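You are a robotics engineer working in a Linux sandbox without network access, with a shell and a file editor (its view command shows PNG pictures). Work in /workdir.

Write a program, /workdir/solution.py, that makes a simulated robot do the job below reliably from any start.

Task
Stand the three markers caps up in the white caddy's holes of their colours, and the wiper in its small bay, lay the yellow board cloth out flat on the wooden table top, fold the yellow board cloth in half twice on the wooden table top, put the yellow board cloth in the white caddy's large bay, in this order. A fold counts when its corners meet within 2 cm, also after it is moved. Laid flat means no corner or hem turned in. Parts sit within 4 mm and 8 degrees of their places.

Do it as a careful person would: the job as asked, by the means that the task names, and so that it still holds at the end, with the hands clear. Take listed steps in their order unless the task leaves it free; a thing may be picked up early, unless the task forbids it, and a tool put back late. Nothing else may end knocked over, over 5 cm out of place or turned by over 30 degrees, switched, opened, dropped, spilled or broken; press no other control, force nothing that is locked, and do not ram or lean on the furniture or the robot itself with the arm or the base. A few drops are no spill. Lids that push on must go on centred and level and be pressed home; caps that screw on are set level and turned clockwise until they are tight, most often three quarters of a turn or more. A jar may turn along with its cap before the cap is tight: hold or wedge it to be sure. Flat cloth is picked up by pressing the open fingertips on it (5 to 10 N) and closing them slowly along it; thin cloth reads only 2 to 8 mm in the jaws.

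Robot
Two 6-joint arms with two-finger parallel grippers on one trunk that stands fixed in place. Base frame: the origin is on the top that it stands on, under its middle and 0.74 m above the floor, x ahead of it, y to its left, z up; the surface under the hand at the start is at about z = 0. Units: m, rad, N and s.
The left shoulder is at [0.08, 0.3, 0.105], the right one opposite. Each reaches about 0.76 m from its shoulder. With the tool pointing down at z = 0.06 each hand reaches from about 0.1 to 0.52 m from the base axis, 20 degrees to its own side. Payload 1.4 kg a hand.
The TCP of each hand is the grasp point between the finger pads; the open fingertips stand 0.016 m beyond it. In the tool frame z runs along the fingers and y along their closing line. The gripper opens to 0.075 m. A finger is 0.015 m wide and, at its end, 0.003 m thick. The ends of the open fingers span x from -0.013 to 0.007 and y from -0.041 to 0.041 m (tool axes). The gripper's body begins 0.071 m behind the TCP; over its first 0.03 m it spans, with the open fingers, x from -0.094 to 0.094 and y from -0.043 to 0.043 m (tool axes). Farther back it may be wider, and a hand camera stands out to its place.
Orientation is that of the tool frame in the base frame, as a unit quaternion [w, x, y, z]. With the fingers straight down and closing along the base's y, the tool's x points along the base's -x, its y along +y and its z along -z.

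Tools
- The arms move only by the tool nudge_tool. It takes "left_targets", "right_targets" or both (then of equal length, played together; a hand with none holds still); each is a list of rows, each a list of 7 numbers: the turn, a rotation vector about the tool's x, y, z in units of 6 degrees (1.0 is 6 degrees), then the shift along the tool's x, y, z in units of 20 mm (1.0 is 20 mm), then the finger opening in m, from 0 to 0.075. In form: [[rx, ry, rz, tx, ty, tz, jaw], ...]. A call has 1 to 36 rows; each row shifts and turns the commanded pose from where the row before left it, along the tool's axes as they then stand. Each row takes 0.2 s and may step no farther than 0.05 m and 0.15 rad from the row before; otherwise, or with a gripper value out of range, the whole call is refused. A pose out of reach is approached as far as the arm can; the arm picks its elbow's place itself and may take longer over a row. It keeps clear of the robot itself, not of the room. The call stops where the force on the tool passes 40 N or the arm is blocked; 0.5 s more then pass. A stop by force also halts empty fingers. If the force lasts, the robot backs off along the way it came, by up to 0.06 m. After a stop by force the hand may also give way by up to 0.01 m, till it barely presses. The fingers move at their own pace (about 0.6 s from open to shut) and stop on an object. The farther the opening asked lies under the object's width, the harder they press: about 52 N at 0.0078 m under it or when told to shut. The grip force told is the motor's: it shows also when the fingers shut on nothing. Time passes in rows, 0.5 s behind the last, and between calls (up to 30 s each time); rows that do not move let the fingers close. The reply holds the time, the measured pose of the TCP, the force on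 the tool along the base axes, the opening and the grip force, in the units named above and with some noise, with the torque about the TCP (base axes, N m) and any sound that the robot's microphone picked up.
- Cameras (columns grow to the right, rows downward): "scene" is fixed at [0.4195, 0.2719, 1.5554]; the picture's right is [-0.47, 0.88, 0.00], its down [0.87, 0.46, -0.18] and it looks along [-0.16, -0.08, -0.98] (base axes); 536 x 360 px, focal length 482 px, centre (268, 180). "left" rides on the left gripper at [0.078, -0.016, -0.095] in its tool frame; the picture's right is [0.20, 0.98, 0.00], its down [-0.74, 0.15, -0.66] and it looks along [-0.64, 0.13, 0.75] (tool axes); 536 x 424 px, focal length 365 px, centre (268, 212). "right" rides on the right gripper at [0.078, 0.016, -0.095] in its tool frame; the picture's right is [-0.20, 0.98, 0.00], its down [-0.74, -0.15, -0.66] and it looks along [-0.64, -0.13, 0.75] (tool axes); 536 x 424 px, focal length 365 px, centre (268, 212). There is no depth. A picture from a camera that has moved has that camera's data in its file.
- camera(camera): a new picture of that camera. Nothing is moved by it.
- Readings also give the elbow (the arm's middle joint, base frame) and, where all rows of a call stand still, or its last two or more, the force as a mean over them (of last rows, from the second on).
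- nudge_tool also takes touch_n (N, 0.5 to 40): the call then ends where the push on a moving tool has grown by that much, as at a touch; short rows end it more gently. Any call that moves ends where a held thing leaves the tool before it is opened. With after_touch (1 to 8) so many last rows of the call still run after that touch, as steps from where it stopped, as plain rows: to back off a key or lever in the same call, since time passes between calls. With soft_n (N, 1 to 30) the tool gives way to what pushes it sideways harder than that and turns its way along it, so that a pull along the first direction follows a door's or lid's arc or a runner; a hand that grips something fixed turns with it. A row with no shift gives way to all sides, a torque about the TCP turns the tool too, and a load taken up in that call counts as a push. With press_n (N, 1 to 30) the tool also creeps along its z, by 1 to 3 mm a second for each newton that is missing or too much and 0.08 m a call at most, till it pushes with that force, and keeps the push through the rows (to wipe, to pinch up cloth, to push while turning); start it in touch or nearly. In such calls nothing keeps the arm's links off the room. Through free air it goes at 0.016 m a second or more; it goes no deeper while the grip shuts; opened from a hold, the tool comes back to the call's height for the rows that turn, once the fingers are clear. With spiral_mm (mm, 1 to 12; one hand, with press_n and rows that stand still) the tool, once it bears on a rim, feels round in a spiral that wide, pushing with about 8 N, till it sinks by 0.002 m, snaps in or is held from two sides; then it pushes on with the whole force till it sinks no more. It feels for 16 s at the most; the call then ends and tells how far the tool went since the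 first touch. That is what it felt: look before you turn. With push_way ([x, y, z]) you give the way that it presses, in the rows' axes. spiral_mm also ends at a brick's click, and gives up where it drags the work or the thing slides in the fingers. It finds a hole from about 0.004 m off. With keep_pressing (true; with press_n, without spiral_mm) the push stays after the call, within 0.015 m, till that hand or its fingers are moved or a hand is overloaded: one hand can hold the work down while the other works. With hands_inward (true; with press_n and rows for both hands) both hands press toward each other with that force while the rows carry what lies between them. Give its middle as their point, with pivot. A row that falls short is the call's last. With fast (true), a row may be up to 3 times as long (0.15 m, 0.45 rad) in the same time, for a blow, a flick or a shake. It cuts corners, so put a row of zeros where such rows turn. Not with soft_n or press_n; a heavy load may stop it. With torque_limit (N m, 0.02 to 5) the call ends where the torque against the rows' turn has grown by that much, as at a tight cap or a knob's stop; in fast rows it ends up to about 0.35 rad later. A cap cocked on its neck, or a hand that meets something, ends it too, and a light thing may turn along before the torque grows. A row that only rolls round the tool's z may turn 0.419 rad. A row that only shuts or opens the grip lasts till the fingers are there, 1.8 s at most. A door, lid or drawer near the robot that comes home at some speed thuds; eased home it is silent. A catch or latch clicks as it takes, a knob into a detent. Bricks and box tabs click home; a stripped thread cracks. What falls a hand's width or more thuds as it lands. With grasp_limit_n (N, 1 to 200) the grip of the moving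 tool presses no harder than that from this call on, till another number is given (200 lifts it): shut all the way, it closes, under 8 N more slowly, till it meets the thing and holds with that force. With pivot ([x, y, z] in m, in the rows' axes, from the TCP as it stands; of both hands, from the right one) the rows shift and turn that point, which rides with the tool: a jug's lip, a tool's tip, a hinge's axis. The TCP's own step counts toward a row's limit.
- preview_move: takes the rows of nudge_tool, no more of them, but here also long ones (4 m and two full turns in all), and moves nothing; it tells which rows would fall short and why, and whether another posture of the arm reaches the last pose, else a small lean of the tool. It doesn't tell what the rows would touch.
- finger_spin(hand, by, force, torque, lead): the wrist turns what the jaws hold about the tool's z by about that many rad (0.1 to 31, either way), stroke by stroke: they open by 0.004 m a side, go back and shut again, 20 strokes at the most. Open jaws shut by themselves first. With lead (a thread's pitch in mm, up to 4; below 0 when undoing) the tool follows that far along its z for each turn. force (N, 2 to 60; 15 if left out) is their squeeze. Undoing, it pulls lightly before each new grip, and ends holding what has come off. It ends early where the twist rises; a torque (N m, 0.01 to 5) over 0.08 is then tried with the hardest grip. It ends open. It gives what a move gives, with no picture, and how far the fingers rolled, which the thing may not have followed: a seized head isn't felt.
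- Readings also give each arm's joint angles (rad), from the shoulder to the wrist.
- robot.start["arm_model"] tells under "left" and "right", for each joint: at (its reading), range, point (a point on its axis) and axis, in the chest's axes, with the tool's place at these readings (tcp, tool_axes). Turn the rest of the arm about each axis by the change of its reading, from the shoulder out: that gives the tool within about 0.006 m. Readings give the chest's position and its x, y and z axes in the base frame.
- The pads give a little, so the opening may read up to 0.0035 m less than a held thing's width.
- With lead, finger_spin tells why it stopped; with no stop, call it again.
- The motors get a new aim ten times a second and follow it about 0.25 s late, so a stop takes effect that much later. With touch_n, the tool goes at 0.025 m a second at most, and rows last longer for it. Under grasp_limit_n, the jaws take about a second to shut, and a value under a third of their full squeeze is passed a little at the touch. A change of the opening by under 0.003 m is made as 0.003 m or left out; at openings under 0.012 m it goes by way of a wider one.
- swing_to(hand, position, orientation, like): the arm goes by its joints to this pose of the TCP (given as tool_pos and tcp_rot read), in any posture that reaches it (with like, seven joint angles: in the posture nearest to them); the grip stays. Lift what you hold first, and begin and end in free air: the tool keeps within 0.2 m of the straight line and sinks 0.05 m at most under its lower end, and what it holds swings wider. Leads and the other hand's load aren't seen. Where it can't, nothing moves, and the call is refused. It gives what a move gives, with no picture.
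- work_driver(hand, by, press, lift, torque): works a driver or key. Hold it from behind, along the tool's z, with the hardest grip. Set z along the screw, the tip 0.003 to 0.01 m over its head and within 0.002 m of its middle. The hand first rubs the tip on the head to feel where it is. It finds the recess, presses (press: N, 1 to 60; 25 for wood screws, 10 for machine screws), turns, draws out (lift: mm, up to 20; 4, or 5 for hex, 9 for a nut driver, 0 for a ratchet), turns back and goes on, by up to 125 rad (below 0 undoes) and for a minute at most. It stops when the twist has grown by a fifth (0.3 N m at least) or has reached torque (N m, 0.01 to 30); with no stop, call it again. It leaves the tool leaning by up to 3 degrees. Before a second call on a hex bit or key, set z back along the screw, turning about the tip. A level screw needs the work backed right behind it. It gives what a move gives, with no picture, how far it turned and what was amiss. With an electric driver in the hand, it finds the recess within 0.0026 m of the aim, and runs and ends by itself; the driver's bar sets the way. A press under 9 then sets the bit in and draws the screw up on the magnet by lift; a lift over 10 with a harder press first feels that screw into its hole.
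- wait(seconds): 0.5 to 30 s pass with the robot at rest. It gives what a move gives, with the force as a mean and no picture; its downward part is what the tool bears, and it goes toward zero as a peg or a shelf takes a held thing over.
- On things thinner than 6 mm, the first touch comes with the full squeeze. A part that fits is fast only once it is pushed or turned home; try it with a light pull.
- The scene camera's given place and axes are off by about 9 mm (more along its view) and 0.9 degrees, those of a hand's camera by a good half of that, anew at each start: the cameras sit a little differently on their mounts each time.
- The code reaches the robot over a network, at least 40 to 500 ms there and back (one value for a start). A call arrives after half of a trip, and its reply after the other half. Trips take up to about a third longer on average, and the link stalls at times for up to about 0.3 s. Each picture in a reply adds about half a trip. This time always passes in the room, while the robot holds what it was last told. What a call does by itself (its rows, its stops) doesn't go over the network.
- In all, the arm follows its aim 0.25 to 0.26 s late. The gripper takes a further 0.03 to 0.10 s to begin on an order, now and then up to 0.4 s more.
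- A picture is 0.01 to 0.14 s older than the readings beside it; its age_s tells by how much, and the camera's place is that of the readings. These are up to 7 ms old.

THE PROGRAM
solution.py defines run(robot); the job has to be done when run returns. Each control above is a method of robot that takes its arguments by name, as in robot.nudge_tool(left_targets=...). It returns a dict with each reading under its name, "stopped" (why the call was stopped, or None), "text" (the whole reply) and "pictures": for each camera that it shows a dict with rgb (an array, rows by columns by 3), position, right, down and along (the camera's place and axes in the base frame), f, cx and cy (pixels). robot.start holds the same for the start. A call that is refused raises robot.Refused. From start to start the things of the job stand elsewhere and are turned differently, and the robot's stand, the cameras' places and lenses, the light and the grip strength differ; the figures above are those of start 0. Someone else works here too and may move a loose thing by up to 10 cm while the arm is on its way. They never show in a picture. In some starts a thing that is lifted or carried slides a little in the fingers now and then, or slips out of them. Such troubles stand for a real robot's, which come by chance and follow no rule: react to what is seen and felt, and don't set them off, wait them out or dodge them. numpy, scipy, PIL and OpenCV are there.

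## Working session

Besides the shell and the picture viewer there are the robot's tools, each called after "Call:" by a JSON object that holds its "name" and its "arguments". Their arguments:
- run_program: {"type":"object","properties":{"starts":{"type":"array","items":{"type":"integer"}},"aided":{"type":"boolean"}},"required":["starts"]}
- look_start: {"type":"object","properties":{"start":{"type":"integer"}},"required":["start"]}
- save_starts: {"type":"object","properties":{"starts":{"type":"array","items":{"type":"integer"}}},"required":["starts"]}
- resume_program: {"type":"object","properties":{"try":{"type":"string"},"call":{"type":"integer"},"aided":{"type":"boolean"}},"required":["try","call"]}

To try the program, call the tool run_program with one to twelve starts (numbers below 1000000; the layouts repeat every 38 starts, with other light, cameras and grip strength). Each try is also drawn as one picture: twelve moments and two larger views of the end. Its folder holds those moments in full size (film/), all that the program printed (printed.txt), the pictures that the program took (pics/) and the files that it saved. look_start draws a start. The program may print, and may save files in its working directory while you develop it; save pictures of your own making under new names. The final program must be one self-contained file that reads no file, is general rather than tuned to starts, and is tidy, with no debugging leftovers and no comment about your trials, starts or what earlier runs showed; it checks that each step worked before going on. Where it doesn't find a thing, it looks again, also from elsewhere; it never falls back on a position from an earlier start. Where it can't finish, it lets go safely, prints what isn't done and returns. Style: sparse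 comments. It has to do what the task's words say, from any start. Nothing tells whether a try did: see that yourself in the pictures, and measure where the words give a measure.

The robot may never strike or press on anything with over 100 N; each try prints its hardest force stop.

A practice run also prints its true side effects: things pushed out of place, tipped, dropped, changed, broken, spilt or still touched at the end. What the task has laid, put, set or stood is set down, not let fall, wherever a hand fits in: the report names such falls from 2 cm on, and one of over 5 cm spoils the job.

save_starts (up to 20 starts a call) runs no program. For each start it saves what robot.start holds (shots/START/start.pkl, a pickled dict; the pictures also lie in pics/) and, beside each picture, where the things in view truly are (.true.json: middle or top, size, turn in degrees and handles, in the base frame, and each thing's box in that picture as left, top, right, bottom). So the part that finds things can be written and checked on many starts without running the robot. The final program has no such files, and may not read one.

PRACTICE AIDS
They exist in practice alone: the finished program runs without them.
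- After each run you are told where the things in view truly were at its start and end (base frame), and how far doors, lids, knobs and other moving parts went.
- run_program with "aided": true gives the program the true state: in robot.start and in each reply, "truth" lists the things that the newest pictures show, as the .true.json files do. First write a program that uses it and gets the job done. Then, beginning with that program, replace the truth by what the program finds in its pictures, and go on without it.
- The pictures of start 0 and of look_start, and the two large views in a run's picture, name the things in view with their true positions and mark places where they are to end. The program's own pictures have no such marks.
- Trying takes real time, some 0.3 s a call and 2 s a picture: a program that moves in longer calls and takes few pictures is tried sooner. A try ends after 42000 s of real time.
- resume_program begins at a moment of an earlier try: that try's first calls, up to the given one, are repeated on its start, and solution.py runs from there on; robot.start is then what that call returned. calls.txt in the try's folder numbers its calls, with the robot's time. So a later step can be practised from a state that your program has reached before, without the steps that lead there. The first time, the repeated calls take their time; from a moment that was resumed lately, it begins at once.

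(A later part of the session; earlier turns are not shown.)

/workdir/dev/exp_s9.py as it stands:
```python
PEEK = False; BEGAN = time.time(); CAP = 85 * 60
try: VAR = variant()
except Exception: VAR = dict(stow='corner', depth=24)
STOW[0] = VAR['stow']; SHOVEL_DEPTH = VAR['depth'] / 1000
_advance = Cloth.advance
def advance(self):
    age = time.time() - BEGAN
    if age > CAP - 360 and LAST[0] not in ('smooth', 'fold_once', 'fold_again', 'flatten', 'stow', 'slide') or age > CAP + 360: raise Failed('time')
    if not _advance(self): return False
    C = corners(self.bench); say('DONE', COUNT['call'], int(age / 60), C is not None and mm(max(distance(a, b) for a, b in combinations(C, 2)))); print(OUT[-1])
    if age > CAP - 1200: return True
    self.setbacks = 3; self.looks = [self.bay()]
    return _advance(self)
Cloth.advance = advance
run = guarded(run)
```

```bash
cd /workdir; cat dev/src/i_hands.py dev/src/k_main.py
```

```text
FINGER_END = np.array([0.003, 0, TIP])
UPRIGHT = STILL = np.zeros(3)
WRIST_TURN = rad(102)
SHOVEL_DEPTH = 0.024
BACKED = frame([0, 0, -0.03], np.eye(3))


def tips_of(arm):
    return apply(arm.pose, FINGER_END)


def tilt_of(arm):
    """The turn that takes an upright hand to this one the shortest way."""
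    fingers = arm.pose[:3, 2]
    return unit(np.cross(-UP, fingers)) * np.arccos(np.clip(-fingers[2], -1, 1))


def yaw_of(arm):
    return bearing(-rot(-tilt_of(arm)) @ arm.pose[:3, 0])


def toward(way, angle):
    """The tilt that swings the fingertips this way."""
    return np.cross(way, UP) * angle


def with_tips_at(point, axes):
    return frame(point - axes @ FINGER_END, axes)


def blade(point, way, jaw):
    """The pose that has the lower fingertip at the point, lying nearly flat and pointing this way."""
    axes = rot(toward(way, rad(68))) @ pointing(UP, bearing(way) + np.pi / 2)[:3, :3]
    return with_tips_at(point + axes[:, 1] * np.sign(axes[2, 1]) * jaw / 2, axes)


def downward(poses):
    """The way down in the axes of hands that are posed alike."""
    return unit(sum(-pose[2, :3] for pose in poses)).tolist()


def holds_cloth(arm):
    return arm.jaw == 0 and arm.width > 0.00015 and arm.squeeze > 4


def hanging_tip(view, line):
    """Where the lowest point of the hanging cloth is seen, as far off as this upright line, and how wide the cloth looks
    just above it; or None. Cloth seen at a glancing angle is as pale as wood, so only what is above the horizon counts."""
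    camera = view.camera
    way, rays = at_height(line - camera.position, 0), camera.rays(np.dstack(np.indices(view.clear.shape)[::-1]))
    points = camera.position + rays * (way @ way / np.maximum(rays @ way, 1e-6))[..., None]
    aside = (points - line) @ np.cross(UP, unit(way))
    zone = (view.clear > 0.5) & (np.abs(aside) < 0.13) & (points[..., 2] > camera.position[2] - 0.004)
    labels, count = ndimage.label(zone & (view.likeness("yellowish") > 0.5))
    cloth = (labels > 0) & (np.bincount(labels[view.likeness("yellow") > 0.5], minlength=count + 1)[labels] >= 30)
    if not cloth.any():
        return None
    points, aside = points[cloth], aside[cloth]
    lowest = points[:, 2].argmin()
    band = (np.abs(points[:, 2] - points[lowest, 2] - 0.018) < 0.002) & (np.abs(aside - aside[lowest]) < 0.04)
    return points[lowest], np.ptp(aside[band]) if band.any() else 0.0


def edge_on(sights):
    """The yaw along which a flap looks narrowest, from ways that it was seen along and its widths."""
    yaws = rad(np.arange(0, 180, 5))
    shapes = np.abs(np.sin(yaws[:, None] - [bearing(way) for _, way, _ in sights])) + 0.15
    return yaws[np.argmax(shapes @ [width for *_, width in sights] / np.linalg.norm(shapes, axis=1))]


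class Grasp:
    """Where to take the cloth: across a point of its outline, closing along the way inward. One fingertip comes down
    on the table, a gap before the outline, the other one so deep on the cloth. With no yaw given it may close askew."""

    def __init__(self, point, inward, depth=0.016, gap=0.009, tilt=rad(2.8), yaw=None, lean=0.0):
        self.point, self.inward, self.yaw, self.lean = point, inward, yaw, lean
        self.depth, self.gap, self.tilt = depth, gap, tilt

    @property
    def jaw(self):
        return self.depth + self.gap

    def poses(self, arm):
        out, is_free = unit(self.point - arm.base), self.yaw is None
        wanted = bearing(out) if is_free else self.yaw
        options = (product((0, 15, -15, 30, -30, 45, -45), (0, 5, -5, 10, -10, 15, 20, 25, -15, -20), (0, 180)) if is_free
                   else product((0, 10, -10, 20, -20), range(0, 25, 4), [0]))
        for turn, lean, flip in rad(sorted(options, key=lambda option: np.abs(option) @ [1.5, 1.2, 0.1])):
            inward = rot(turn * UP) @ self.inward
            yaw = wanted + wrap(bearing(inward) + np.pi / 2 - wanted, np.pi) + flip
            axes = rot(toward(inward, self.tilt)) @ pointing(UP, yaw, self.lean + lean)[:3, :3]
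            yield with_tips_at(self.point - inward * self.gap + axes[:, 1] * np.sign(axes[:, 1] @ inward) * self.jaw / 2, axes)


def first_in_reach(arm, poses, margin):
    """The first of these grasps that the hand can hover over, press down in and lift."""
    for pose in poses:
        joints = arm.solve(pose @ BACKED, margin=margin)
        if joints is not None and all(arm.solve(shifted(pose, z * UP), joints, margin) is not None for z in (-0.003, 0.014)):
            return pose
    raise Setback(f"the {arm.side} hand cannot reach the cloth")


class Hands:
    """Looks at, pinches and carries cloth."""

    def __init__(self, bench):
        self.bench, self.body = bench, bench.body
        self.left, self.right = bench.left, bench.right

    def postures(self, arm, rows):
        """Joint readings for rows of fingertip position, yaw and tilt, leaning outward by as little more as it takes."""
        route, lean = [arm.joints], 0.0
        for row in rows:
            out, axes = unit(at_height(row, 0) - arm.base), rot(row[4:]) @ pointing(UP, row[3])[:3, :3]
            for lean in np.arange(max(lean - rad(7.5), 0), rad(116), rad(2.5)):
                joints = arm.solve(with_tips_at(row[:3], rot(toward(out, lean)) @ axes), route[-1], 0.06)
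                if joints is not None and joints @ ELBOW > 0.42:
                    break
            else:
                raise Setback(f"the {arm.side} hand cannot reach {np.round(row[:3], 2)}")
            route.append(joints)
        return route

    def carry(self, routes, speed=0.15):
        """Moves the fingertips in straight lines through each arm's list of (point, yaw, tilt)."""
        stops = {arm: np.array([np.hstack(stop) for stop in [(tips_of(arm), yaw_of(arm), tilt_of(arm))] + route])
                 for arm, route in routes.items()}
        counts = np.max([np.linalg.norm(np.diff(rows[:, :3], axis=0), axis=1) for rows in stops.values()], 0) // 0.03 + 1
        joints = {}
        for arm, rows in stops.items():
            out = np.array([bearing(row[:3] - arm.base) for row in rows])
            rows[:, 3] = out + wrap(rows[:, 3] - out)
            rows[1:, 3] = np.clip(rows[:, 3], out - WRIST_TURN, out + WRIST_TURN)[1:]
            joints[arm] = self.postures(arm, np.concatenate([np.linspace(a, b, int(count) + 1)[1:]
                                                             for a, b, count in zip(rows, rows[1:], counts)]))
        holding, done = [arm for arm in routes if holds_cloth(arm)], 0
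        for _ in range(3):
            stopped = self.body.follow({arm: route[min(done + 1, len(route) - 1):] for arm, route in joints.items()}, speed)
            if not all(map(holds_cloth, holding)):
                raise Setback("the cloth slipped out")
            if not stopped:
                return
            done = int(np.argmin(sum(np.linalg.norm(np.subtract(route, arm.joints), axis=1) for arm, route in joints.items())))
        raise Setback(stopped)

    def shift(self, arms, step):
        self.carry({arm: [(tips_of(arm) + step, yaw_of(arm), tilt_of(arm))] for arm in arms})

    def let_go(self, arms, jaw=0.04, aside=STILL):
        """Opens the jaws and lifts the hands. Moving aside meanwhile gives a hem room to spring flat."""
        self.body.grip({arm: 0.013 if aside.any() else jaw for arm in arms})
        for arm in arms:
            arm.jaw = jaw
        if aside.any():
            self.shift(arms, aside)
        self.shift(arms, 0.05 * UP + aside)

    def touch(self, places, z):
        """Lays the shut fingertips on each arm's point. They come in an arc, going the given way, to push over what stands up."""
        for arm in places:
            arm.jaw = 0.004
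        for arc in ([(0.03, 0.04)], [(0.024, 0.026), (0.012, 0.012), (0, 0), (0, -0.001)]):
            self.carry({arm: [(at_height(point - way * back, z + height), yaw_of(arm), tilt_of(arm)) for back, height in arc]
                        for arm, (point, way) in places.items()}, 0.1)

    def pat(self, places, z):
        self.touch(places, z - 0.004)
        self.shift(places, 0.035 * UP)

    def stroke(self, routes):
        """Slides the fingertips through each arm's steps, pressing lightly, and lifts them."""
        counts = np.max([np.linalg.norm(route, axis=1) for route in routes.values()], 0) // 0.011 + 1
        paths = {arm: np.cumsum([STILL] * 3 + [step / count for step, count in zip(route, counts) for _ in range(int(count))], 0)
                 for arm, route in routes.items()}
        self.body.play({arm: [shifted(arm.read_pose, step) for step in path] for arm, path in paths.items()},
                       press_n=2, push_way=downward(arm.pose for arm in routes))
        self.body.play({arm: [shifted(arm.read_pose, height * UP) for height in (0.015, 0.03, 0.05)] for arm in routes})

    def sight(self, arm, corner, way, out, z):
        """Where a corner that points this way and outward truly is, as far as the hand's camera shows it."""
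        outline = Outline([self.look(arm)], z)
        hem, tip = outline.edge(corner - 0.024 * out, -way, 0.045), outline.tip(way + out)
        if hem is not None:
            corner = corner + way * ((hem - corner) @ way)
        if tip is not None and distance(tip.tip, corner) < 0.025:
            corner = corner + out * ((tip.tip - corner) @ out + 0.002)
        return corner

    def scoop(self, grasps):
        """Takes the cloth; a hand that has closed on nothing tries again, a little deeper."""
        missed = grasps
        for _ in range(4):
            poses = self.hover(missed)
            self.pinch(missed, poses)
            missed = {arm: grasp for arm, grasp in grasps.items() if not holds_cloth(arm)}
            if not missed:
                return
            for grasp in missed.values():
                grasp.depth += 0.002
        raise Setback("the fingers closed on nothing")

    def pluck(self, arm, point):
        """Pinches up the top layer of the cloth at this point."""
        for turn, half in ((90, 0.018), (90, 0.022), (110, 0.022), (70, 0.026)):
            grasp = Grasp(point, heading(bearing(point - arm.base) + rad(turn)), half, half, 0.0)
            pose, arm.jaw = first_in_reach(arm, grasp.poses(arm), 0.04), grasp.jaw
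            self.body.travel({arm: pose @ BACKED})
            self.pinch({arm: grasp}, {arm: pose})
            if holds_cloth(arm):
                return
        raise Setback("the fingers closed on nothing")

    def hover(self, grasps):
        """Brings the open hands over their grasps and looks where the outline is. Returns the poses to press in."""
        for arm, grasp in grasps.items():
            arm.jaw = grasp.jaw
        self.body.travel({arm: first_in_reach(arm, grasp.poses(arm), 0.04) @ BACKED for arm, grasp in grasps.items()})
        poses = {}
        for arm, grasp in grasps.items():
            grasp.point = Outline([self.look(arm)]).edge(grasp.point, grasp.inward)
            if grasp.point is None:
                raise Setback("the cloth has moved")
            axes = arm.pose[:3, :3]
            poses[arm] = first_in_reach(arm, sorted(grasp.poses(arm), key=lambda pose: distance(pose[:3, :3], axes)), 0.0)
        return poses

    def pinch(self, grasps, poses):
        """Presses the open fingertips down, closes them and lifts them a little."""
        body = self.body
        body.glide({arm: [shifted(pose, 0.01 * UP), shifted(pose, -0.003 * UP)] for arm, pose in poses.items()}, 0.07)
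        press = dict(press_n=6, push_way=downward(poses.values()))
        body.grip({arm: arm.jaw for arm in poses}, 2, **press)
        for arm, grasp in grasps.items():
            grasp.point = at_height(tips_of(arm), 0) + grasp.inward * ((grasp.point - tips_of(arm)) @ grasp.inward)
        for rows in (1, 2, 2, 2):
            if not body.grip({arm: 0.0 for arm in poses}, rows, **press):
                break
        # Pressing leaves the aim far under the table top; a call of its own brings it back.
        lift = ((0.012, 0), (0.024, 0.002), (0.034, 0.007))
        body.play({arm: [shifted(arm.read_pose, height * UP + slack * grasp.inward) for height, slack in lift] for arm, grasp in grasps.items()})

    def shovel(self, arm, quad, plies, inset, onward):
        """Takes folded cloth by its left side without dragging a layer: one finger slides in under the near fold, at the
        corner, and swings round along that side. Then the hand turns upright, going so far onward. Returns its grasp."""
        body, across, inward, arm.jaw = self.body, quad.inward[0], quad.inward[3], 0.024 + 0.006 * plies
        body.travel({arm: arm.within_reach(pointing(quad.on_side(3, -0.03) + 0.05 * UP, bearing(inward) + np.pi / 2))})
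        outline = Outline([self.look(arm)], 0.002 + 0.001 * plies)
        side, fold = outline.edge(quad.on_side(3, -0.03), inward), outline.edge(quad.on_side(0, 0.025), across)
        if side is None or fold is None:
            raise Setback("the cloth has moved")
        corner = fold + inward * ((side - fold) @ inward)
        held = side + quad.along[3] * (inset - (side - quad.corners[3]) @ quad.along[3])
        for way in (rot(slant * UP) @ inward for slant in rad([45, 38, 31, 24])):
            start, under = (blade(corner + 0.0075 * np.cross(way, UP) + way * reach, way, arm.jaw) for reach in (-0.013, 0.035))
            if all(arm.solve(pose, margin=0.05) is not None for pose in (start, shifted(start, 0.03 * UP), under)):
                break
        try:
            body.go(arm, shifted(start, 0.03 * UP))
            body.go(arm, shifted(start, 0.002 * UP), speed=0.05)
            press = dict(press_n=2, push_way=downward([start]))
            body.grip({arm: arm.jaw}, 2, **press)
            body.go(arm, under, blade(held + SHOVEL_DEPTH * inward, inward, arm.jaw), speed=0.026, **press)
            body.play({arm: [shifted(arm.read_pose, -0.0012 * k * UP) for k in range(1, 5)]}, [0.75, 0.5, 0.25, 0])
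            body.grip({arm: 0.0})
            if not holds_cloth(arm) or arm.width < 0.001 + 0.0004 * plies:
                body.grip({arm: 0.02})
                body.go(arm, shifted(arm.pose, -0.045 * inward), speed=0.08)
                raise Setback("the finger did not get under the cloth")
            return Grasp(held + quad.along[3] * ((tips_of(arm) - held) @ quad.along[3]), inward, (tips_of(arm) - held) @ inward)
        finally:
            self.carry({arm: [(at_height(tips_of(arm) + share * onward * inward, z), yaw_of(arm), tilt)
                              for share, z, tilt in ((0.2, 0.035, 0.7 * tilt_of(arm)), (1, 0.042, UPRIGHT))]}, 0.13)

    def catch(self, arm, top):
        """Takes the lowest corner of the cloth that hangs from this point, with the jaws along its faces."""
        tip, out, sights, jammed = top - 0.35 * UP, bearing(top - arm.base), {}, np.inf
        arm.jaw = JAW_OPEN
        for count, turn in enumerate(rad([-25, 10, 45, 10] * 4)):
            self.body.travel({arm: arm.within_reach(pointing(tip - 0.125 * heading(out + turn) + 0.025 * UP, out + turn, rad(75)))})
            view = self.look(arm)
            eye, seen, miss = view.camera.position, hanging_tip(view, tip), np.inf
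            if seen is None or seen[0][2] < eye[2]:
                tip = tip + 0.07 * UP if seen is None else seen[0] - 0.04 * UP
            else:
                sights[turn] = (eye, unit(seen[0] - eye), seen[1])
                tip, miss = crossing([sight[:2] for sight in sights.values()]) if len(sights) > 1 else (seen[0], np.inf)
            tip = np.clip(tip, top - [0.08, 0.08, 0.42], top + [0.08, 0.08, -0.2])
            if len(sights) == 3 and miss < 0.006 + 0.0006 * count:
                jammed, sights = self.close_on(arm, tip, edge_on(sights.values()), jammed), {}
                if holds_cloth(arm):
                    return
        raise Setback("the hanging corner was not caught")

    def close_on(self, arm, tip, best, jammed):
        """Shuts the jaws on the hanging tip, along a yaw near the best one, which it returns. The hand comes from below,
        so that it pushes nothing aside, and lets go unless it holds the tip flat."""
        options = product(bearing(tip - arm.base) + rad(np.arange(-55, 61, 5)), rad([116, 110, 104, 98, 90]))
        for yaw, lean in sorted(options, key=lambda way: abs(wrap(way[0] - best, np.pi)) - 2 * way[1] + (abs(way[0] - jammed) < 0.6)):
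            axes = pointing(UP, yaw, lean)[:3, :3]
            grasp = frame(tip - axes @ [0.003, 0, 0], axes)
            back = shifted(grasp, -0.1 * heading(yaw) - 0.015 * UP)
            postures = (arm.solve(pose, margin=0.06) for pose in (grasp, back))
            if apply(back, HAND_POINTS)[:, 2].min() > 0.065 and all(
                    joints is not None and self.body.gap(self.left.joints, joints) > ARM_GAP for joints in postures):
                self.body.travel({arm: back})
                self.body.go(arm, grasp, speed=0.08)
                self.body.play({arm: [arm.read_pose] * 4}, [0.75, 0.5, 0.25, 0])
                if not holds_cloth(arm) or arm.width > 0.0045:
                    self.body.grip({arm: JAW_OPEN})
                    self.body.go(arm, back)
                return yaw
        raise Setback("the hanging corner is out of reach")

    def look(self, arm=None):
        view = self.bench.look(arm)
        for other in (self.left, self.right):
            if other is not arm:
                view.hide(other.skeleton(other.joints), 0.055)
        return view

    def viewpoint(self, arm, point):
        """Joint readings that have the point in the upper half of the picture, clear of the fingers."""
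        out, near = bearing(point - arm.base), 0.215 - distance(point[:2], arm.base[:2])
        yaw = out - np.sign(arm.base[1]) * rad(75) * (near > 0)
        for lean in rad(np.arange(0, 60, 3)):
            pose = pointing(0.125 * UP, yaw, lean)
            eye = pose @ arm.mount
            ray = eye[:3, :3] @ [0, -0.28, 1]
            pose = shifted(pose, at_height(point - eye[:3, 3] + ray * eye[2, 3] / ray[2], 0) + max(near, 0) * heading(out))
            joints = arm.solve(self.body.over_posts(pose), margin=0.04)
            if joints is not None:
                return joints
        raise Setback(f"the {arm.side} hand cannot look at {np.round(point, 2)}")

    def peer(self, arm, point, inward):
        """A slanting view of the point, from outside and close by, right between the open fingers."""
        ray, out, wanted = unit(FINGER_END - arm.mount[:3, 3]), unit(at_height(point, 0) - arm.base), unit(inward - 1.7 * UP)
        options = [(rot(toward(out, lean)) @ pointing(UP, bearing(inward) + turn, pitch)[:3, :3], lean)
                   for turn, lean, pitch in rad(list(product(range(-72, 73, 8), range(0, 49, 8), range(-24, 25, 6))))]
        for axes, _ in sorted(options, key=lambda option: distance(option[0] @ ray, wanted) + 0.15 * option[1])[:250]:
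            way, lowest = axes @ ray, ((HAND_POINTS - FINGER_END) @ axes[2]).min()
            joints = arm.solve(with_tips_at(point + way * (0.043 - point[2] - lowest) / way[2], axes), margin=0.06)
            if joints is not None:
                arm.jaw = JAW_OPEN
                self.body.travel({arm: joints})
                return self.look(arm)
        raise Setback(f"the {arm.side} hand cannot look at {np.round(point, 2)}")

    def look_at(self, points):
        """A view of each arm's point."""
        postures = {arm: self.viewpoint(arm, point) for arm, point in points.items()}
        if len(points) > 1 and self.body.gap(postures[self.left], postures[self.right]) < ARM_GAP:
            return [view for arm in points for view in self.look_at({arm: points[arm]})]
        for arm in points:
            arm.jaw = JAW_OPEN
        self.body.travel(postures)
        return [self.look(arm) for arm in points]

    def look_around(self, points, divide=0.08):
        """Views of all the points, each by the arm on its side of the divide."""
        queues = {self.left: [p for p in points if p[1] > divide], self.right: [p for p in points if p[1] <= divide]}
        views = []
        while any(queues.values()):
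            views += self.look_at({arm: queue.pop(0) for arm, queue in queues.items() if queue})
        return views

    def measure(self, points, z=0.002, divide=0.08):
        """The cloth's whole outline. The looks begin at these points."""
        views, visited = self.look_around(points, divide), list(points)
        if not views or Outline(views).share < 0.07:
            self.look()
            self.bench.views = self.bench.views[:1]
            visited.append(self.bench.search("cloth", cloth_middle, ["yellow"]))
            views += self.look_around(visited[-1:], divide)
        for _ in range(5):
            outline = Outline(views, z)
            blind = outline.points[outline.ranges > 0.4]
            novelty = np.linalg.norm(blind[:, None] - visited, axis=2).min(1)
            if len(blind) < 12 or novelty.max() < 0.05:
                break
            visited.append(blind[np.argsort(novelty)[len(blind) * 3 // 4]])
            views += self.look_around(visited[-1:], divide)
        outline = Outline(views, z)
        if outline.share < 0.07:
            raise Setback("the cloth has moved")
        return outline

    def find_tip(self, arm, way, near):
        """The corner of the cloth that reaches farthest this way."""
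        views = []
        for _ in range(5):
            views += self.look_at({arm: near})
            outline = Outline(views)
            corner = outline.tip(way)
            if corner is not None and distance(corner.tip, near) < 0.05:
                return corner
            near = outline.points[np.argmax(outline.points @ way)] if outline.found else near - 0.08 * way
        raise Setback("no corner was found")


def run(robot):
    bench = Bench(robot)
    parts, cloth = Parts(bench), Cloth(bench)
    steps = {"standing the markers in their holes": lambda: [parts.stand_marker(colour) for colour in bench.hole_colours[::-1]],
             "putting the wiper in its bay": parts.stow_wiper,
             "spreading, folding and stowing the cloth": cloth.put_away}
    try:
        bench.survey()
        for name in list(steps):
            steps[name]()
            del steps[name]
    except (Failed, robot.Refused) as error:
        print(f"Stopped: {error}. Not done: {'; '.join(steps)}.")
        with suppress(Failed, robot.Refused):
            (parts.put_back if len(steps) > 1 else cloth.set_down)()
    with suppress(Failed, robot.Refused):
        bench.body.park(bench.left, bench.right)
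```

```bash
cd /workdir; cat dev/src/h_outline.py dev/src/b_motion.py; cat dev/t80.py; cat dev/src/exp_s9.py dev/src/var_stow.py
```

```text
CLOTH_SIDE = 0.295
TABLE = Plan((-0.05, 0.65), (-0.3, 0.9), 0.002)


def top_view(views, colours, z):
    """How like the colours each cell of the table is, and how far off the nearest camera that saw it was."""
    total, weights = 0, 1e-9
    for view in views:
        eye = view.camera.position
        weight = (TABLE.draw(view, view.clear, z) > 0.99) / ((TABLE.x - eye[0]) ** 2 + (TABLE.y - eye[1]) ** 2 + eye[2] ** 2) ** 4
        total = total + weight * TABLE.draw(view, np.max([view.likeness(colour) for colour in colours], 0), z)
        weights = weights + weight
    return total / weights, np.float32(weights ** -0.125)


def line_strength(image):
    fine = image - cv2.GaussianBlur(image, (0, 0), 2.5)
    return np.max([np.hypot(*(cv2.filter2D(fine, -1, cv2.getGaborKernel((25, 25), 1.3, angle, 6, 0.3, phase)) for phase in (0, np.pi / 2)))
                   for angle in rad(np.arange(0, 180, 15))], 0)


def corner_spread(view, corner, inward, thickness):
    """How far apart the corners of a stack of cloth are. Hems show as fine lines, which fence off the top layer."""
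    steps = np.arange(-0.03, 0.062, 0.0005)
    cells = corner + steps[:, None, None] * (rot(rad(45) * UP) @ inward) + steps[:, None] * (rot(rad(-45) * UP) @ inward)
    pixels = view.camera.project(cells)
    clear = sample(view.clear, pixels) > 0.99
    cloth = ndimage.binary_opening(clear & (sample(view.likeness("yellow"), pixels) > 0.5))
    if cloth.mean() < 0.15:
        return np.inf
    strength = line_strength(sample(view.log[..., :2].mean(2), pixels))
    patches = ndimage.label(ndimage.binary_opening(clear & (strength < 2.6 * np.percentile(strength[cloth], 25)), iterations=3))[0]
    top = patches == np.bincount(patches[-45:, -45:].ravel(), minlength=2)[1:].argmax() + 1
    if np.sum(top & cloth) < 2000:
        return np.inf
    for _ in range(4):
        level = ndimage.maximum_filter(np.where(top, strength, 0), 3)
        top |= (level > 0) & (strength > level)
    patches = ndimage.label(cloth | top)[0]
    outer, upper = ([cells[mask][np.argmin(cells[mask] @ rot(turn * UP) @ inward)] for turn in rad([-fan, 0, fan])]
                    for mask, fan in ((patches == patches[top][0], 28), (top, 20)))
    ray = corner - view.camera.position
    return max(distance(outer[0], outer[2]), *(distance(a + ray * thickness / ray[2], b) for a, b in product(upper, outer)))


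class Corner:
    """A corner of the cloth's outline: its tip, the ways along its edges and into it, and where these edges would meet."""

    def __init__(self, tip, lines):
        self.tip, self.edges, self.apex = tip, [way for _, way in lines], crossing(lines)[0]
        self.inward = unit(sum(self.edges))
        self.is_square = abs(self.edges[0] @ self.edges[1]) < 0.35


class Outline:
    """The cloth's outline on the table, pieced together from views."""

    def __init__(self, views, z=0.002):
        yellow, ranges = top_view(views, ["yellow"], z)
        self.mask = cv2.morphologyEx(np.uint8(yellow > 0.5), cv2.MORPH_OPEN, np.ones((3, 3), np.uint8))
        contours = cv2.findContours(cv2.morphologyEx(self.mask, cv2.MORPH_CLOSE, np.ones((7, 7), np.uint8)),
                                    cv2.RETR_EXTERNAL, cv2.CHAIN_APPROX_NONE)[0]
        cells = max(contours, key=cv2.contourArea)[:, 0] if contours else np.zeros((1, 2), np.int32)
        self.share = cv2.contourArea(cells) * (TABLE.step / CLOTH_SIDE) ** 2
        self.found = self.share > 0.015
        cells = ndimage.gaussian_filter1d(cells.astype(float), 1.0, axis=0, mode="wrap")
        closed = np.r_[cells, cells[:1]]
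        lengths = np.r_[0, np.cumsum(np.linalg.norm(np.diff(closed, axis=0), axis=1))]
        cells = np.stack([np.interp(np.arange(0, lengths[-1] + 1e-6, 1.0), lengths, column) for column in closed.T], 1)
        self.points = np.c_[TABLE.to_table(cells), np.zeros(len(cells))]
        self.ranges = sample(cv2.dilate(ranges, np.ones((5, 5), np.uint8)), cells, 10.0)
        self.seen = self.ranges < 2

    def stretch(self, index, steps):
        return (index + steps) % len(self.points)

    def inward(self, index):
        behind, ahead = self.points[self.stretch(index, np.array([-12, 12]))]
        return unit(np.cross(ahead - behind, UP))

    def corner(self, index, steps=range(3, 20)):
        lines = []
        for sign in (-1, 1):
            points = self.points[self.stretch(index, sign * np.array(steps))]
            way = np.linalg.svd(points - points.mean(0), full_matrices=False)[2][0]
            lines.append((points.mean(0), way * np.sign(way @ (points[-1] - points[0]))))
        return Corner(self.points[index], lines)

    def tip(self, way):
        """The corner that reaches farthest this way, or None if it is not in sight."""
        index = int(np.argmax(self.points @ way))
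        return self.corner(index) if self.found and self.seen[self.stretch(index, np.arange(-4, 5))].all() else None

    def edge(self, near, inward, radius=0.03):
        """Where the outline crosses the line that runs inward through this point, or None."""
        offsets = self.points[self.seen] - at_height(near, 0)
        along = offsets[(np.abs(offsets @ np.cross(UP, inward)) < 0.012) & (np.abs(offsets @ inward) < radius)] @ inward
        return at_height(near, 0) + inward * np.median(along) if self.found and len(along) > 2 else None

    def quad(self, ahead):
        """The four outermost corners, for sides that run about along and across this way."""
        angle = rad(cv2.minAreaRect(np.float32(self.points[:, :2] * 1000))[2])
        ahead = heading(bearing(ahead) + wrap(angle - bearing(ahead), np.pi / 2))
        return Quad(self, [int(np.argmax(self.points @ (x * ahead + y * np.cross(UP, ahead))))
                           for x, y in ((-1, 1), (-1, -1), (1, -1), (1, 1))])


def cloth_middle(view):
    outline = Outline([view])
    return outline.points.mean(0) if outline.share > 0.06 else None


class Quad:
    """Corners: near left, near right, far right, far left. Side k runs from corner k to the next one."""

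    def __init__(self, outline, indices):
        ends, self.share = [outline.corner(index, range(4, 25)) for index in indices], outline.share
        self.corners = np.array([end.apex if end.is_square and distance(end.apex, end.tip) < 0.015 else end.tip for end in ends])
        self.blunts = np.array([distance(outline.corner(index, range(12, 36)).apex, outline.points[index]) for index in indices])
        sides = np.roll(self.corners, -1, 0) - self.corners
        self.lengths = np.linalg.norm(sides, axis=1)
        self.along = sides / (self.lengths[:, None] + 1e-9)
        self.inward = np.cross(UP, self.along)
        self.skews = np.abs(np.arcsin((self.along * np.roll(self.along, 1, 0)).sum(1).clip(-1, 1)))
        depths = np.abs(((outline.points[:, None] - self.corners) * self.inward).sum(2))
        self.dents = np.array([depths[depths.argmin(1) == k, k].max(initial=0) for k in range(4)])

    def on_side(self, k, inset):
        """The point of side k that is this far from its first corner or, below zero, from its second one."""
        return self.corners[(k + (inset < 0)) % 4] + self.along[k] * inset

    def measures(self, depth, width, slack, dent):
        """Whether it is a rectangle of this size."""
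        return (np.abs(self.lengths - [width, depth, width, depth]).max() < slack and self.dents.max() < dent
                and self.skews.max() < rad(10))


CLUTTER_TOP, ARM_GAP = 0.095, 0.125
PARK = {"left": rad(45), "right": rad(5)}
HAND_POINTS = np.array([(x, y * side, z) for side in (-1, 1) for x, y, z in (
    (0, 0.04, TIP), (-0.094, 0.043, -0.071), (0.1, 0.043, -0.071), (0.11, 0.03, -0.11), (-0.04, 0.04, -0.18))])


def as_rows(poses, jaws):
    steps = [inverse(a) @ b for a, b in zip(poses, poses[1:])]
    return [np.r_[rotvec(step[:3, :3]) / rad(6), step[:3, 3] / 0.02, min(jaw, JAW_OPEN)].tolist() for step, jaw in zip(steps, jaws)]


class Body:
    """Moves the arms through true poses and keeps their readings."""

    def __init__(self, robot):
        self.robot = robot
        self.left, self.right = Arm("left", robot.start), Arm("right", robot.start)
        self.reply = robot.start
        self.posts = []

    def call(self, tool, **arguments):
        reply = getattr(self.robot, tool)(**arguments)
        if "clock" in reply:
            self.reply = reply
            self.left.read(reply)
            self.right.read(reply)
        return reply

    def play(self, paths, openings=None, **options):
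        """Runs paths of read poses, one row a pose. Returns why it stopped early, or None."""
        rows = {}
        for arm, path in paths.items():
            jaws = [arm.jaw] * len(path) if openings is None else arm.jaw * np.array(openings)
            rows[arm.side + "_targets"], arm.jaw = as_rows([arm.read_pose] + path, jaws), jaws[-1]
        for first in range(0, len(next(iter(rows.values()))), 36):
            stopped = self.call("nudge_tool", **{k: v[first:first + 36] for k, v in rows.items()}, **options)["stopped"]
            if stopped:
                return stopped
        return None

    def follow(self, routes, speed, spin=0.66, **options):
        """Runs equally long lists of joint readings together, in rows that start and end softly."""
        curves = {arm: [arm.read_pose] + [arm.forward(joints) for joints in route] for arm, route in routes.items()}
        cost = np.max([[max(distance(a[:3, 3], b[:3, 3]) / speed, np.linalg.norm(rotvec(a[:3, :3].T @ b[:3, :3])) / spin, 1e-6)
                        for a, b in zip(curve, curve[1:])] for curve in curves.values()], 0)
        times = np.r_[0, np.cumsum(cost)]
        count = int(np.ceil(times[-1] / 0.2))
        weights = np.ones(count + 1 if count > 1 else 1)
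        weights[[0, -1]] = 0.5
        marks = np.interp(np.cumsum(weights) / weights.sum() * times[-1], times, np.arange(len(times)))
        indices = np.minimum(marks.astype(int), len(cost) - 1)
        stopped = self.play({arm: [blend(curve[i], curve[i + 1], m - i) for i, m in zip(indices, marks)]
                             for arm, curve in curves.items()}, **options)
        if not stopped and max(distance(arm.read_pose[:3, 3], curve[-1][:3, 3]) for arm, curve in curves.items()) > 0.035:
            return "the arm fell short"
        return stopped

    def glide(self, routes, speed=0.15, **options):
        """Straight lines through the true poses of each arm's route."""
        return self.follow({arm: arm.trace([arm.pose] + route, arm.joints) for arm, route in routes.items()}, speed, **options)

    def go(self, arm, *route, speed=0.15, **options):
        return self.glide({arm: list(route)}, speed, **options)

    def allows(self, arm, route):
        """Whether the hand can follow the route, with room to spare toward its base."""
        route = [shifted(pose, 0.008 * unit(arm.base - at_height(pose[:3, 3], 0))) for pose in route]
        try:
            poses = [arm.forward(joints) for joints in arm.trace([arm.pose] + route, arm.joints)]
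        except Setback:
            return False
        rows = as_rows([arm.read_pose] + poses, [arm.jaw] * len(poses))
        return "short" not in self.robot.preview_move(**{arm.side + "_targets": rows})["text"]

    def miss(self, arm, goal):
        """How far, seen from above, the load or else the TCP is from where the goal would have it."""
        points = arm.load if len(arm.load) else np.zeros((1, 3))
        return np.linalg.norm((apply(arm.pose, points) - apply(goal, points))[:, :2], axis=1).max()

    def settle(self, arm, goal, tolerance=0.001, tries=4):
        """Friction holds each joint back, but by the same amount whenever it comes from the same side."""
        route = arm.trace([arm.pose, goal, shifted(goal, -0.01 * UP)], arm.joints)
        joints, side = route[3], np.sign(route[-1] - route[3])
        if np.abs(joints - arm.joints).max() > 0.06:
            self.follow({arm: route[:3] + [joints - 0.02 * side]}, 0.1)
        for _ in range(tries):
            self.play({arm: [arm.forward(joints - back * side) for back in (0.018, 0.018, 0.011, 0.005, 0)]})
            if self.miss(arm, goal) < tolerance and abs(arm.position[2] - goal[2, 3]) < 0.003:
                break

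    def grip(self, jaws, rows=1, **options):
        for arm, jaw in jaws.items():
            arm.jaw = jaw
        return self.play({arm: [arm.read_pose] * rows for arm in jaws}, **options)

    def gap(self, left, right):
        """The distance between the arms at these joint readings."""
        return np.linalg.norm(self.left.skeleton(left)[:, None] - self.right.skeleton(right), axis=2).min()

    def headroom(self, arm, joints):
        """How far the hand and its load are above whatever may stand on the table."""
        points = apply(arm.true_pose(joints), np.r_[HAND_POINTS, arm.load])
        tops = np.full(len(points), CLUTTER_TOP)
        for post in self.posts:
            tops = np.maximum(tops, post[2] + np.minimum(0.015, 0.15 - 1.4 * np.linalg.norm(points[:, :2] - post[:2], axis=1)))
        return float((points[:, 2] - tops).min())

    def over_posts(self, pose):
        """The pose, raised if the fingers would come near a standing marker."""
        return shifted(pose, 0.055 * UP * any(distance(pose[:2, 3], post[:2]) < 0.085 for post in self.posts))

    def rise(self, arm, joints):
        """Joint readings on the way straight up from these ones until the hand is clear."""
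        route, start = [joints], arm.true_pose(joints)
        for height in np.arange(0.015, 0.2, 0.015):
            if self.headroom(arm, route[-1]) > 0:
                break
            pose = arm.within_reach(shifted(start, UP * height), route[-1], margin=0.0)
            route.append(arm.solve(pose, route[-1], margin=0.0))
        return route

    def passage(self, arm, start, goal):
        """Joint readings that lead up from the start, over everything and down to the goal."""
        up, down = self.rise(arm, start), self.rise(arm, goal)[::-1]
        shares = np.linspace(0, 1, 21)[1:-1, None]
        for hump in np.arange(0, 0.8, 0.05):
            over = up[-1] + shares * (down[0] - up[-1]) - hump * np.sin(np.pi * shares) * np.eye(6)[1]
            if min(self.headroom(arm, joints) for joints in over) > -0.005:
                break
        return up[1:] + list(over) + down

    def rehearse(self, legs):
        """The routes for these goals in turn, and how near they bring the arms to each other."""
        now, plan, gaps = {arm: arm.joints for arm in (self.left, self.right)}, [], []
        for leg in legs:
            routes = {arm: self.passage(arm, now[arm], goal) for arm, goal in leg.items()}
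            longest = max(map(len, routes.values()))
            plan.append({arm: route + route[-1:] * (longest - len(route)) for arm, route in routes.items()})
            for k in range(longest):
                now.update({arm: route[k] for arm, route in plan[-1].items()})
                gaps.append(self.gap(*now.values()))
        return min(gaps), plan

    def parking(self, arm):
        return arm.solve(pointing(arm.base + 0.2 * heading(PARK[arm.side]) + 0.14 * UP, PARK[arm.side], 0.2))

    def travel(self, goals, speed=0.22):
        """Takes each arm to a pose or to joint readings, from free air to free air. An empty hand gives way."""
        goals = {arm: goal if np.ndim(goal) == 1 else arm.solve(goal) for arm, goal in goals.items()}
        if any(goal is None for goal in goals.values()):
            raise Setback("a place is out of reach")
        singly = [{arm: goal} for arm, goal in goals.items()]
        orders = [[goals]] + [singly, singly[::-1]] * (len(goals) > 1)
        orders += [[{arm: self.parking(arm)}] + sorted(singly, key=lambda leg: arm in leg)
                   for arm in (self.right, self.left) if arm.jaw > 0 and list(goals) != [arm]]
        for _ in range(3):
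            plans = []
            for legs in orders:
                plans.append(self.rehearse(legs))
                if plans[-1][0] > min(ARM_GAP, self.gap(self.left.joints, self.right.joints) - 0.005):
                    break
            stopped = None
            for routes in max(plans, key=lambda plan: plan[0])[1]:
                stopped = stopped or self.follow(routes, speed)
            if not stopped:
                return
        raise Setback(f"an arm was stopped on its way: {stopped}")

    def park(self, *arms):
        for arm in arms:
            arm.jaw = JAW_OPEN
        self.travel({arm: self.parking(arm) for arm in arms})
# fold 1: scoops, widths at landing, corner offsets at landing and after the stroke
import re,glob,sys,numpy as np
for d in sorted(sum([glob.glob(f'runs/{r}_start*') for r in sys.argv[1].split(',')],[])):
    row=None; f=lambda v:'%4d%4d%3d'%tuple(v); hist=[]
    for l in open(d+'/log.txt'):
        if l.startswith('SCOOP'):
            s=eval(l[6:])
            if row: sc[s['arm']].append(s)
            elif s['held']: hist.append(s)
        if l.startswith('== '):
            if row and 'res' in R:
                for a,(i,j) in zip('lr',((0,3),(1,2))):
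                    e=R['res'][i]-R['res'][j]; bad=np.linalg.norm(e)>15.5
                    if bad or len(sys.argv)>2:
                        print(row,a,'*' if bad else ' ','k%d z%2d'%(order[i]%2,Z[i,2]),'tries',len(sc[a]),'d%d gap%4.1f w%.1f'%(sc[a][-1]['depth'],sc[a][-1]['true_gap'],sc[a][-1]['w']),'wl',W.get(a),
                          'over',f(R['s'][0][i]-T[a][0]),'landed',f(R['s'][-1][i]-T[a][-1]) if len(R['s'])>2 else '','tips',f(T[a][-1]-R['s'][-1][j]),'res',f(e))
            row=None
            if l.startswith('== fold_once'): row='%s %4s'%(d[-3:],l.split()[3]); sc=dict(l=[],r=[]); R=dict(s=[]); Z=FLAT; W={}; T=dict(l=[],r=[])
        m=re.match(r'\s*TRUTH FLAT (\[.*)',l)
        if m and eval(m[1]): C=np.array(eval(m[1])[0]); o=np.argsort(C[:,0]); order=sorted(o[:2],key=lambda k:-C[k,1])+sorted(o[2:],key=lambda k:C[k,1]); FLAT=C[order]
        if not row: continue
        m=re.match(r'\s*TRUTH ([\w ]+?) (\[.*)',l)
        if m and eval(m[2]):
            C=np.array(eval(m[2])[0])
            if m[1]=='FLAT': o=np.argsort(C[:,0]); order=sorted(o[:2],key=lambda k:-C[k,1])+sorted(o[2:],key=lambda k:C[k,1]); R['flat']=C[order]
            if m[1]=='sight': R['s'].append(C[order])
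            if m[1]=='measured' and R['s']: R.setdefault('res',C[order])
        m=re.match(r'\s*SIGHT (\w) (\d+) tips (\[.*?\]) corner (\[.*?\])',l)
        if m: T[m[1]].append(np.array(eval(m[3])))
        if len(R['s'])<4:
            for a,w in re.findall(r' ([lr])\d+ \[.*?\] w([\d.]+)',l): W[a]=wcat: dev/src/exp_s9.py: No such file or directory
cat: dev/src/var_stow.py: No such file or directory
```

```bash
cd /workdir; python3 dev/t80.py 084 all | cut -c1-230; nproc
```

```text
118 1074 l   k1 z11 tries 1 d16 gap 8.6 w1.4 wl 1.4 over    0  33  4 landed   -1  32 12 tips  -20 -53 13 res   -8 -10  1
118 1074 r   k0 z 3 tries 1 d16 gap 8.7 w1.4 wl 1.4 over   16 -33  4 landed   12 -28 11 tips  -23  42 11 res   -3   0  2
118 1309 l * k0 z 5 tries 2 d18 gap 8.1 w2.2 wl 2.2 over  -11  23  4 landed   -9  21  9 tips   -9 -52  6 res   32 -10 -8
118 1309 r   k1 z 1 tries 1 d16 gap10.5 w1.8 wl 1.8 over  -24 -18-14 landed  -12 -22 22 tips  -24  40  6 res   -6 -11  8
119  366 l   k1 z12 tries 1 d16 gap10.1 w1.5 wl 1.5 over   16  33  3 landed    7  14-11 tips  -28 -44 10 res  -14  -6  1
119  366 r   k0 z 1 tries 1 d16 gap10.3 w1.5 wl 1.5 over  -10 -37 14 landed    8 -27 22 tips  -19  51 11 res   -1   2  2
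119  538 l   k0 z 2 tries 1 d16 gap10.5 w1.5 wl 1.5 over   -4  46 -4 landed    8  42 -3 tips  -20 -34  5 res   -8   7 -2
119  538 r * k1 z13 tries 1 d16 gap 9.0 w1.5 wl 1.5 over   10   3-10 landed    7   2 -7 tips  -23  55 11 res  -21  58 -2
119  706 l * k1 z 4 tries 1 d16 gap11.1 w1.5 wl 1.5 over   14  -1-13 landed    4   1 -7 tips  -24 -53 12 res  -22 -49  2
119  706 r   k0 z 4 tries 1 d16 gap 9.3 w1.5 wl 1.5 over   13 -37 -3 landed   11 -29  5 tips  -15  47  9 res    1   8  0
119  878 l * k1 z 1 tries 1 d16 gap 9.0 w0.5 wl 0.5 over  -19  31 15 landed    0  36 21 tips  -15 -48 11 res  -12   4  9
119  878 r   k0 z 6 tries 1 d16 gap 8.4 w1.8 wl 1.8 over    1 -46 14 landed   13 -42 15 tips  -23  40 10 res    1   4  9
120  524 l * k1 z 1 tries 1 d16 gap 9.4 w1.6 wl 1.6 over    8  36 11 landed   17  20 -5 tips  -21 -41 13 res   -3 -17  4
120  524 r   k0 z 1 tries 1 d16 gap 9.4 w2.3 wl 2.3 over  -15 -38 18 landed    4 -39 21 tips  -23  48  7 res    3   8  4
120  644 l   k0 z 1 tries 1 d16 gap 9.4 w0.7 wl 0.7 over  -27  14 16 landed   -2  29 29 tips  -20 -46 10 res   -5   2  6
120  644 r   k1 z 4 tries 1 d16 gap 9.9 w1.3 wl 1.3 over    8 -42 13 landed    4 -42 14 tips  -16  47 10 res   -3   3  2
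120 1122 l * k1 z 1 tries 1 d16 gap 9.8 w1.6 wl 1.6 over   13  30 -8 landed    9  31 -4 tips  -21 -43 11 res  -19   4 15
120 1122 r * k0 z 7 tries 1 d16 gap10.1 w1.6 wl 1.6 over    5 -42 -3 landed    6 -39 -9 tips  -21  56 12 res    7  17  1
120 1245 l   k0 z 3 tries 1 d16 gap 9.3 w0.4 wl 0.4 over   16  32  2 landed    2  26 22 tips  -22 -36 11 res   -5   4  7
120 1245 r * k1 z 1 tries 1 d16 gap 9.5 w0.5 wl 0.5 over  -18 -35  4 landed  -13 -36 15 tips  -19  54 12 res   -4  10 17
121  448 l * k0 z 1 tries 1 d16 gap11.1 w1.3 wl 1.3 over   -4  37 -4 landed   -2  35  2 tips  -23 -44 11 res -215 -56 72
121  448 r * k1 z 1 tries 1 d16 gap 9.1 w0.5 wl 0.5 over  -13 -36 16 landed   -5 -36 22 tips  -17  56 12 res  -21  50  4
121  714 l * k1 z 8 tries 1 d16 gap 7.9 w1.8 wl 1.8 over   14   3-17 landed   -2  -2-10 tips  -25 -46  5 res  -40 -42 -2
121  714 r   k0 z 1 tries 2 d18 gap 8.5 w1.8 wl 1.8 over  -10 -27 13 landed   -2 -29 17 tips  -19  43 11 res   -2   3  1
121  841 l   k0 z 1 tries 1 d16 gap10.8 w1.0 wl 1.0 over   18  40-16 landed    9  41 -5 tips  -19 -39  7 res   -7   4  4
121  841 r * k1 z10 tries 1 d16 gap 8.6 w1.5 wl 1.5 over    9  -8 10 landed   11 -10  8 tips  -21  52  5 res   -1  33 -4
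121  978 l   k0 z 5 tries 1 d16 gap 9.4 w1.8 wl 1.8 over    4  45 14 landed   14  43 13 tips  -22 -43 10 res   -2   2  5
121  978 r   k1 z 4 tries 1 d16 gap 9.5 w1.8 wl 1.8 over  -23 -35 18 landed  -27 -10 12 tips  -16  56 11 res    1   6 11
122  401 l   k1 z 2 tries 1 d16 gap10.1 w1.5 wl 1.5 over  -13  39 15 landed    5  40 17 tips  -18 -53 10 res   -2  -3  2
122  401 r   k0 z 1 tries 1 d16 gap 9.7 w1.5 wl 1.5 over   12 -36  8 landed   13 -38  7 tips  -20  45 13 res   -4  -3  1
122  695 l   k0 z 1 tries 1 d16 gap 9.6 w1.5 wl 1.5 over    2  50 10 landed    5  48 11 tips  -16 -45 12 res   -1   1  1
122  695 r * k1 z 1 tries 1 d16 gap 9.2 w1.5 wl 1.5 over   19 -22 -4 landed   15 -22 -3 tips  -17  50 12 res   -1  18  2
122  848 l   k1 z 1 tries 1 d16 gap 9.7 w0.4 wl 0.4 over  -16  38 13 landed    3  41 18 tips  -17 -41  5 res  -12   7  0
122  848 r * k0 z 9 tries 2 d18 gap 9.7 w1.9 wl 1.9 over    9 -15 19 landed   14  -8 18 tips  -12  50 11 res   28  22 -3
122 1522 l   k1 z 1 tries 1 d16 gap11.2 w1.5 wl 1.5 over   -8  33 20 landed   -1  34 22 tips  -14 -56 11 res    1  -4  4
122 1522 r   k0 z 1 tries 1 d16 gap 9.1 w1.5 wl 1.5 over    7 -35  9 landed   -1 -25 27 tips  -21  41  9 res   -4  -3  2
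123  385 l * k0 z 1 tries 2 d18 gap 9.9 w1.9 wl 1.9 over   16  37-23 landed   -1  34  8 tips  -22 -51 11 res   -7  -5 13
123  385 r   k1 z17 tries 1 d16 gap10.3 w1.9 wl 1.9 over   -8 -27 35 landed   -5 -28 37 tips  -28  44  5 res   -9  -3  2
123  612 l   k1 z 1 tries 1 d16 gap 9.1 w0.7 wl 0.7 over  -19  35 12 landed    2  41 18 tips  -22 -51 13 res   -5  -2  8
123  612 r   k0 z 3 tries 1 d16 gap 9.1 w1.9 wl 1.9 over    3 -39  6 landed   10 -38  6 tips  -18  43 10 res   -5  -1  1
123  825 l   k0 z 2 tries 1 d16 gap 9.5 w1.5 wl 1.5 over   -5  39 -6 landed   21  18  8 tips  -24 -44 10 res   14  -1 -1
123  825 r * k1 z 1 tries 1 d16 gap10.1 w0.4 wl 0.4 over   -8 -34 19 landed    7 -30 24 tips  -16  52  8 res   15   2  6
123 1267 l   k1 z 2 tries 1 d16 gap10.0 w1.9 wl 1.9 over  -11  39 19 landed    8  41 20 tips  -20 -53  9 res   -5   4  5
123 1267 r   k0 z 1 tries 1 d16 gap 9.5 w1.5 wl 1.5 over    1 -38-10 landed  -10 -31  7 tips  -19  40  5 res   -1   6  6
123 1521 l   k1 z 3 tries 1 d16 gap10.3 w0.7 wl 0.7 over    4  41 14 landed    9  40 13 tips  -21 -48 12 res   -9   0  2
123 1521 r   k0 z 1 tries 2 d18 gap10.6 w0.4 wl 0.4 over   -9 -36  7 landed    6 -36 11 tips  -22  40 11 res   -6   1  5
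124  218 l   k1 z 1 tries 1 d16 gap11.0 w1.7 wl 1.7 over  -28  20 10 landed   -9  30 24 tips  -24 -42 11 res   -1  -2  5
124  218 r   k0 z 1 tries 1 d16 gap 9.5 w1.7 wl 1.7 over   15 -32  6 landed   13 -34  7 tips  -21  49 11 res   -1  -1  2
124  613 l   k0 z 2 tries 1 d16 gap 8.5 w2.0 wl 2.0 over   -2  34 13 landed   14  32  0 tips  -16 -44  6 res    0   0  2
124  613 r   k1 z 2 tries 1 d16 gap10.9 w1.7 wl 1.7 over  -15 -19  4 landed  -13 -18  8 tips  -22  50 13 res    0   6 14
124  956 l * k0 z 6 tries 1 d16 gap 7.4 w1.7 wl 1.7 over  -12  35 21 landed   -2  36 25 tips  -24 -42 11 res  -41   6  9
124  956 r * k1 z 6 tries 1 d16 gap10.7 w1.7 wl 1.7 over   -4 -36 21 landed   -3 -35 24 tips  -24  49 10 res    7  34 30
125  240 l   k1 z 1 tries 1 d16 gap 9.3 w1.8 wl 1.8 over  -29  16 -8 landed  -18  18 21 tips  -20 -47  6 res    0  -1  5
125  240 r   k0 z 1 tries 1 d16 gap 9.4 w1.5 wl 1.5 over    4 -38 -1 landed    6 -26 22 tips  -21  47 12 res   -2   2  2
125  646 l * k0 z 3 tries 1 d16 gap 6.9 w1.5 wl 1.5 over   11  44 -6 landed    9  45 -5 tips  -20 -28 13 res  -14  14  3
125  646 r * k1 z 1 tries 1 d16 gap11.4 w1.5 wl 1.5 over  -11 -30 19 landed    2 -31 25 tips  -15  61 14 res   10  17  9
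125  886 l   k1 z11 tries 1 d16 gap10.7 w1.5 wl 1.5 over  -28  14 -4 landed  -21  16 17 tips  -24 -48  9 res  -11   4  8
125  886 r   k0 z 1 tries 1 d16 gap 9.6 w1.5 wl 1.5 over    1 -36  1 landed    6 -32 -7 tips  -24  46  5 res    1   7  1
125 1057 l   k0 z 5 tries 1 d16 gap 9.8 w1.8 wl 1.8 over    9  29 23 landed    9  16  9 tips  -20 -58 12 res    0  -6  6
125 1057 r   k1 z10 tries 1 d16 gap10.6 w1.5 wl 1.5 over    4 -39 10 landed   13 -38  3 tips  -26  42 10 res  -11  -3  0
125 1397 l * k1 z 1 tries 1 d16 gap10.8 w1.8 wl 1.8 over  -22  36 -8 landed  -15  34 15 tips  -21 -47  8 res   -5  -5 18
125 1397 r   k0 z 8 tries 1 d16 gap10.4 w1.8 wl 1.8 over    4 -44 13 landed   12 -42 13 tips  -19  41 11 res    1  -1  7
126  363 l   k1 z10 tries 1 d16 gap 8.8 w1.9 wl 1.9 over   10  46 12 landed   12  30 -8 tips  -24 -49 10 res   -6   3  1
126  363 r   k0 z 6 tries 1 d16 gap10.9 w1.7 wl 1.7 over    9 -41 -6 landed   19 -25 -8 tips  -23  49 11 res    0   4  2
127  267 l * k0 z 1 tries 2 d18 gap 9.2 w1.9 wl 1.9 over  -11  22 17 landed   -2  24 22 tips  -14 -56 12 res   28 -22  0
127  267 r * k1 z 5 tries 1 d16 gap 8.6 w1.6 wl 1.6 over   -4 -28 25 landed    3 -29 25 tips  -21  30 11 res   -5 -16  0
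127  525 l   k0 z 1 tries 1 d16 gap 9.4 w0.5 wl 0.5 over  -24  29  7 landed   -6  29 26 tips  -22 -44 10 res    1  -3 10
127  525 r   k1 z 4 tries 1 d16 gap10.0 w0.5 wl 0.5 over   17 -33 10 landed   13 -35  1 tips  -22  45 10 res   -6  -2  1
127 1135 l   k0 z 6 tries 1 d16 gap10.3 w1.6 wl 1.6 over  -12  48 13 landed    5  49 13 tips  -15 -44 11 res    1   3  2
127 1135 r * k1 z 1 tries 1 d16 gap 9.3 w1.6 wl 1.6 over   -1 -32 19 landed    2 -32 20 tips  -16  52 12 res    0   4 15
128  854 l   k0 z 2 tries 1 d16 gap 9.8 w1.5 wl 1.5 over   22  32 -6 landed    7  43 14 tips  -23 -47  6 res   -3   2  1
128  854 r   k1 z 1 tries 1 d16 gap 9.2 w1.8 wl 1.8 over  -27 -12 -9 landed  -24 -15 14 tips  -19  49  8 res   -2   2 11
128 1091 l   k0 z 3 tries 1 d16 gap 8.6 w1.8 wl 1.8 over   12  34  9 landed   12  37 14 tips  -22 -43  7 res   -8   7 -1
128 1091 r * k1 z 1 tries 1 d16 gap 9.2 w1.5 wl 1.5 over  -15 -34 14 landed    6 -36 19 tips  -16  55 11 res    1  11 11
128 1322 l   k1 z 1 tries 1 d16 gap 8.6 w1.5 wl 1.5 over   21  34  4 landed   19  27 -5 tips  -22 -57 10 res   -2 -12  5
128 1322 r   k0 z 1 tries 1 d16 gap 9.9 w1.5 wl 1.5 over   14 -37  4 landed    5 -37 12 tips  -23  40  8 res   -2   4  3
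129  230 l * k1 z 1 tries 1 d16 gap 9.3 w2.1 wl 2.1 over  -32  13-13 landed  -31  20-11 tips  -27 -57 13 res  -53  -3  4
129  230 r * k0 z 1 tries 1 d16 gap 9.4 w1.6 wl 1.6 over   -1 -42 -1 landed   10 -31 21 tips  -27  48 11 res  -38   5  5
129  625 l   k0 z 4 tries 1 d16 gap 9.8 w1.8 wl 1.8 over    9  30 20 landed   12  26 23 tips  -20 -50 12 res    8  -3  2
129  625 r   k1 z 1 tries 1 d16 gap10.3 w0.9 wl 0.7 over  -19 -29 13 landed   -3 -35 20 tips  -17  48 11 res   -1   0 10
129  827 l * k1 z 1 tries 1 d16 gap 9.6 w1.6 wl 1.6 over   18  36 -2 landed   14  34  7 tips  -30 -52  9 res   -8  -9 17
129  827 r   k0 z 7 tries 1 d16 gap 9.4 w0.7 wl 0.7 over    3 -40  7 landed    9 -41  7 tips  -19  45 15 res   -9  -3 -1
129  945 l   k0 z 4 tries 1 d16 gap 8.4 w1.8 wl 1.8 over    3  44 16 landed    7  43 17 tips  -19 -41  9 res   -5   7  0
129  945 r   k1 z 5 tries 1 d16 gap 8.7 w1.8 wl 1.8 over  -13 -39 16 landed   13 -40 15 tips  -18  53 11 res    8   7  1
2
```

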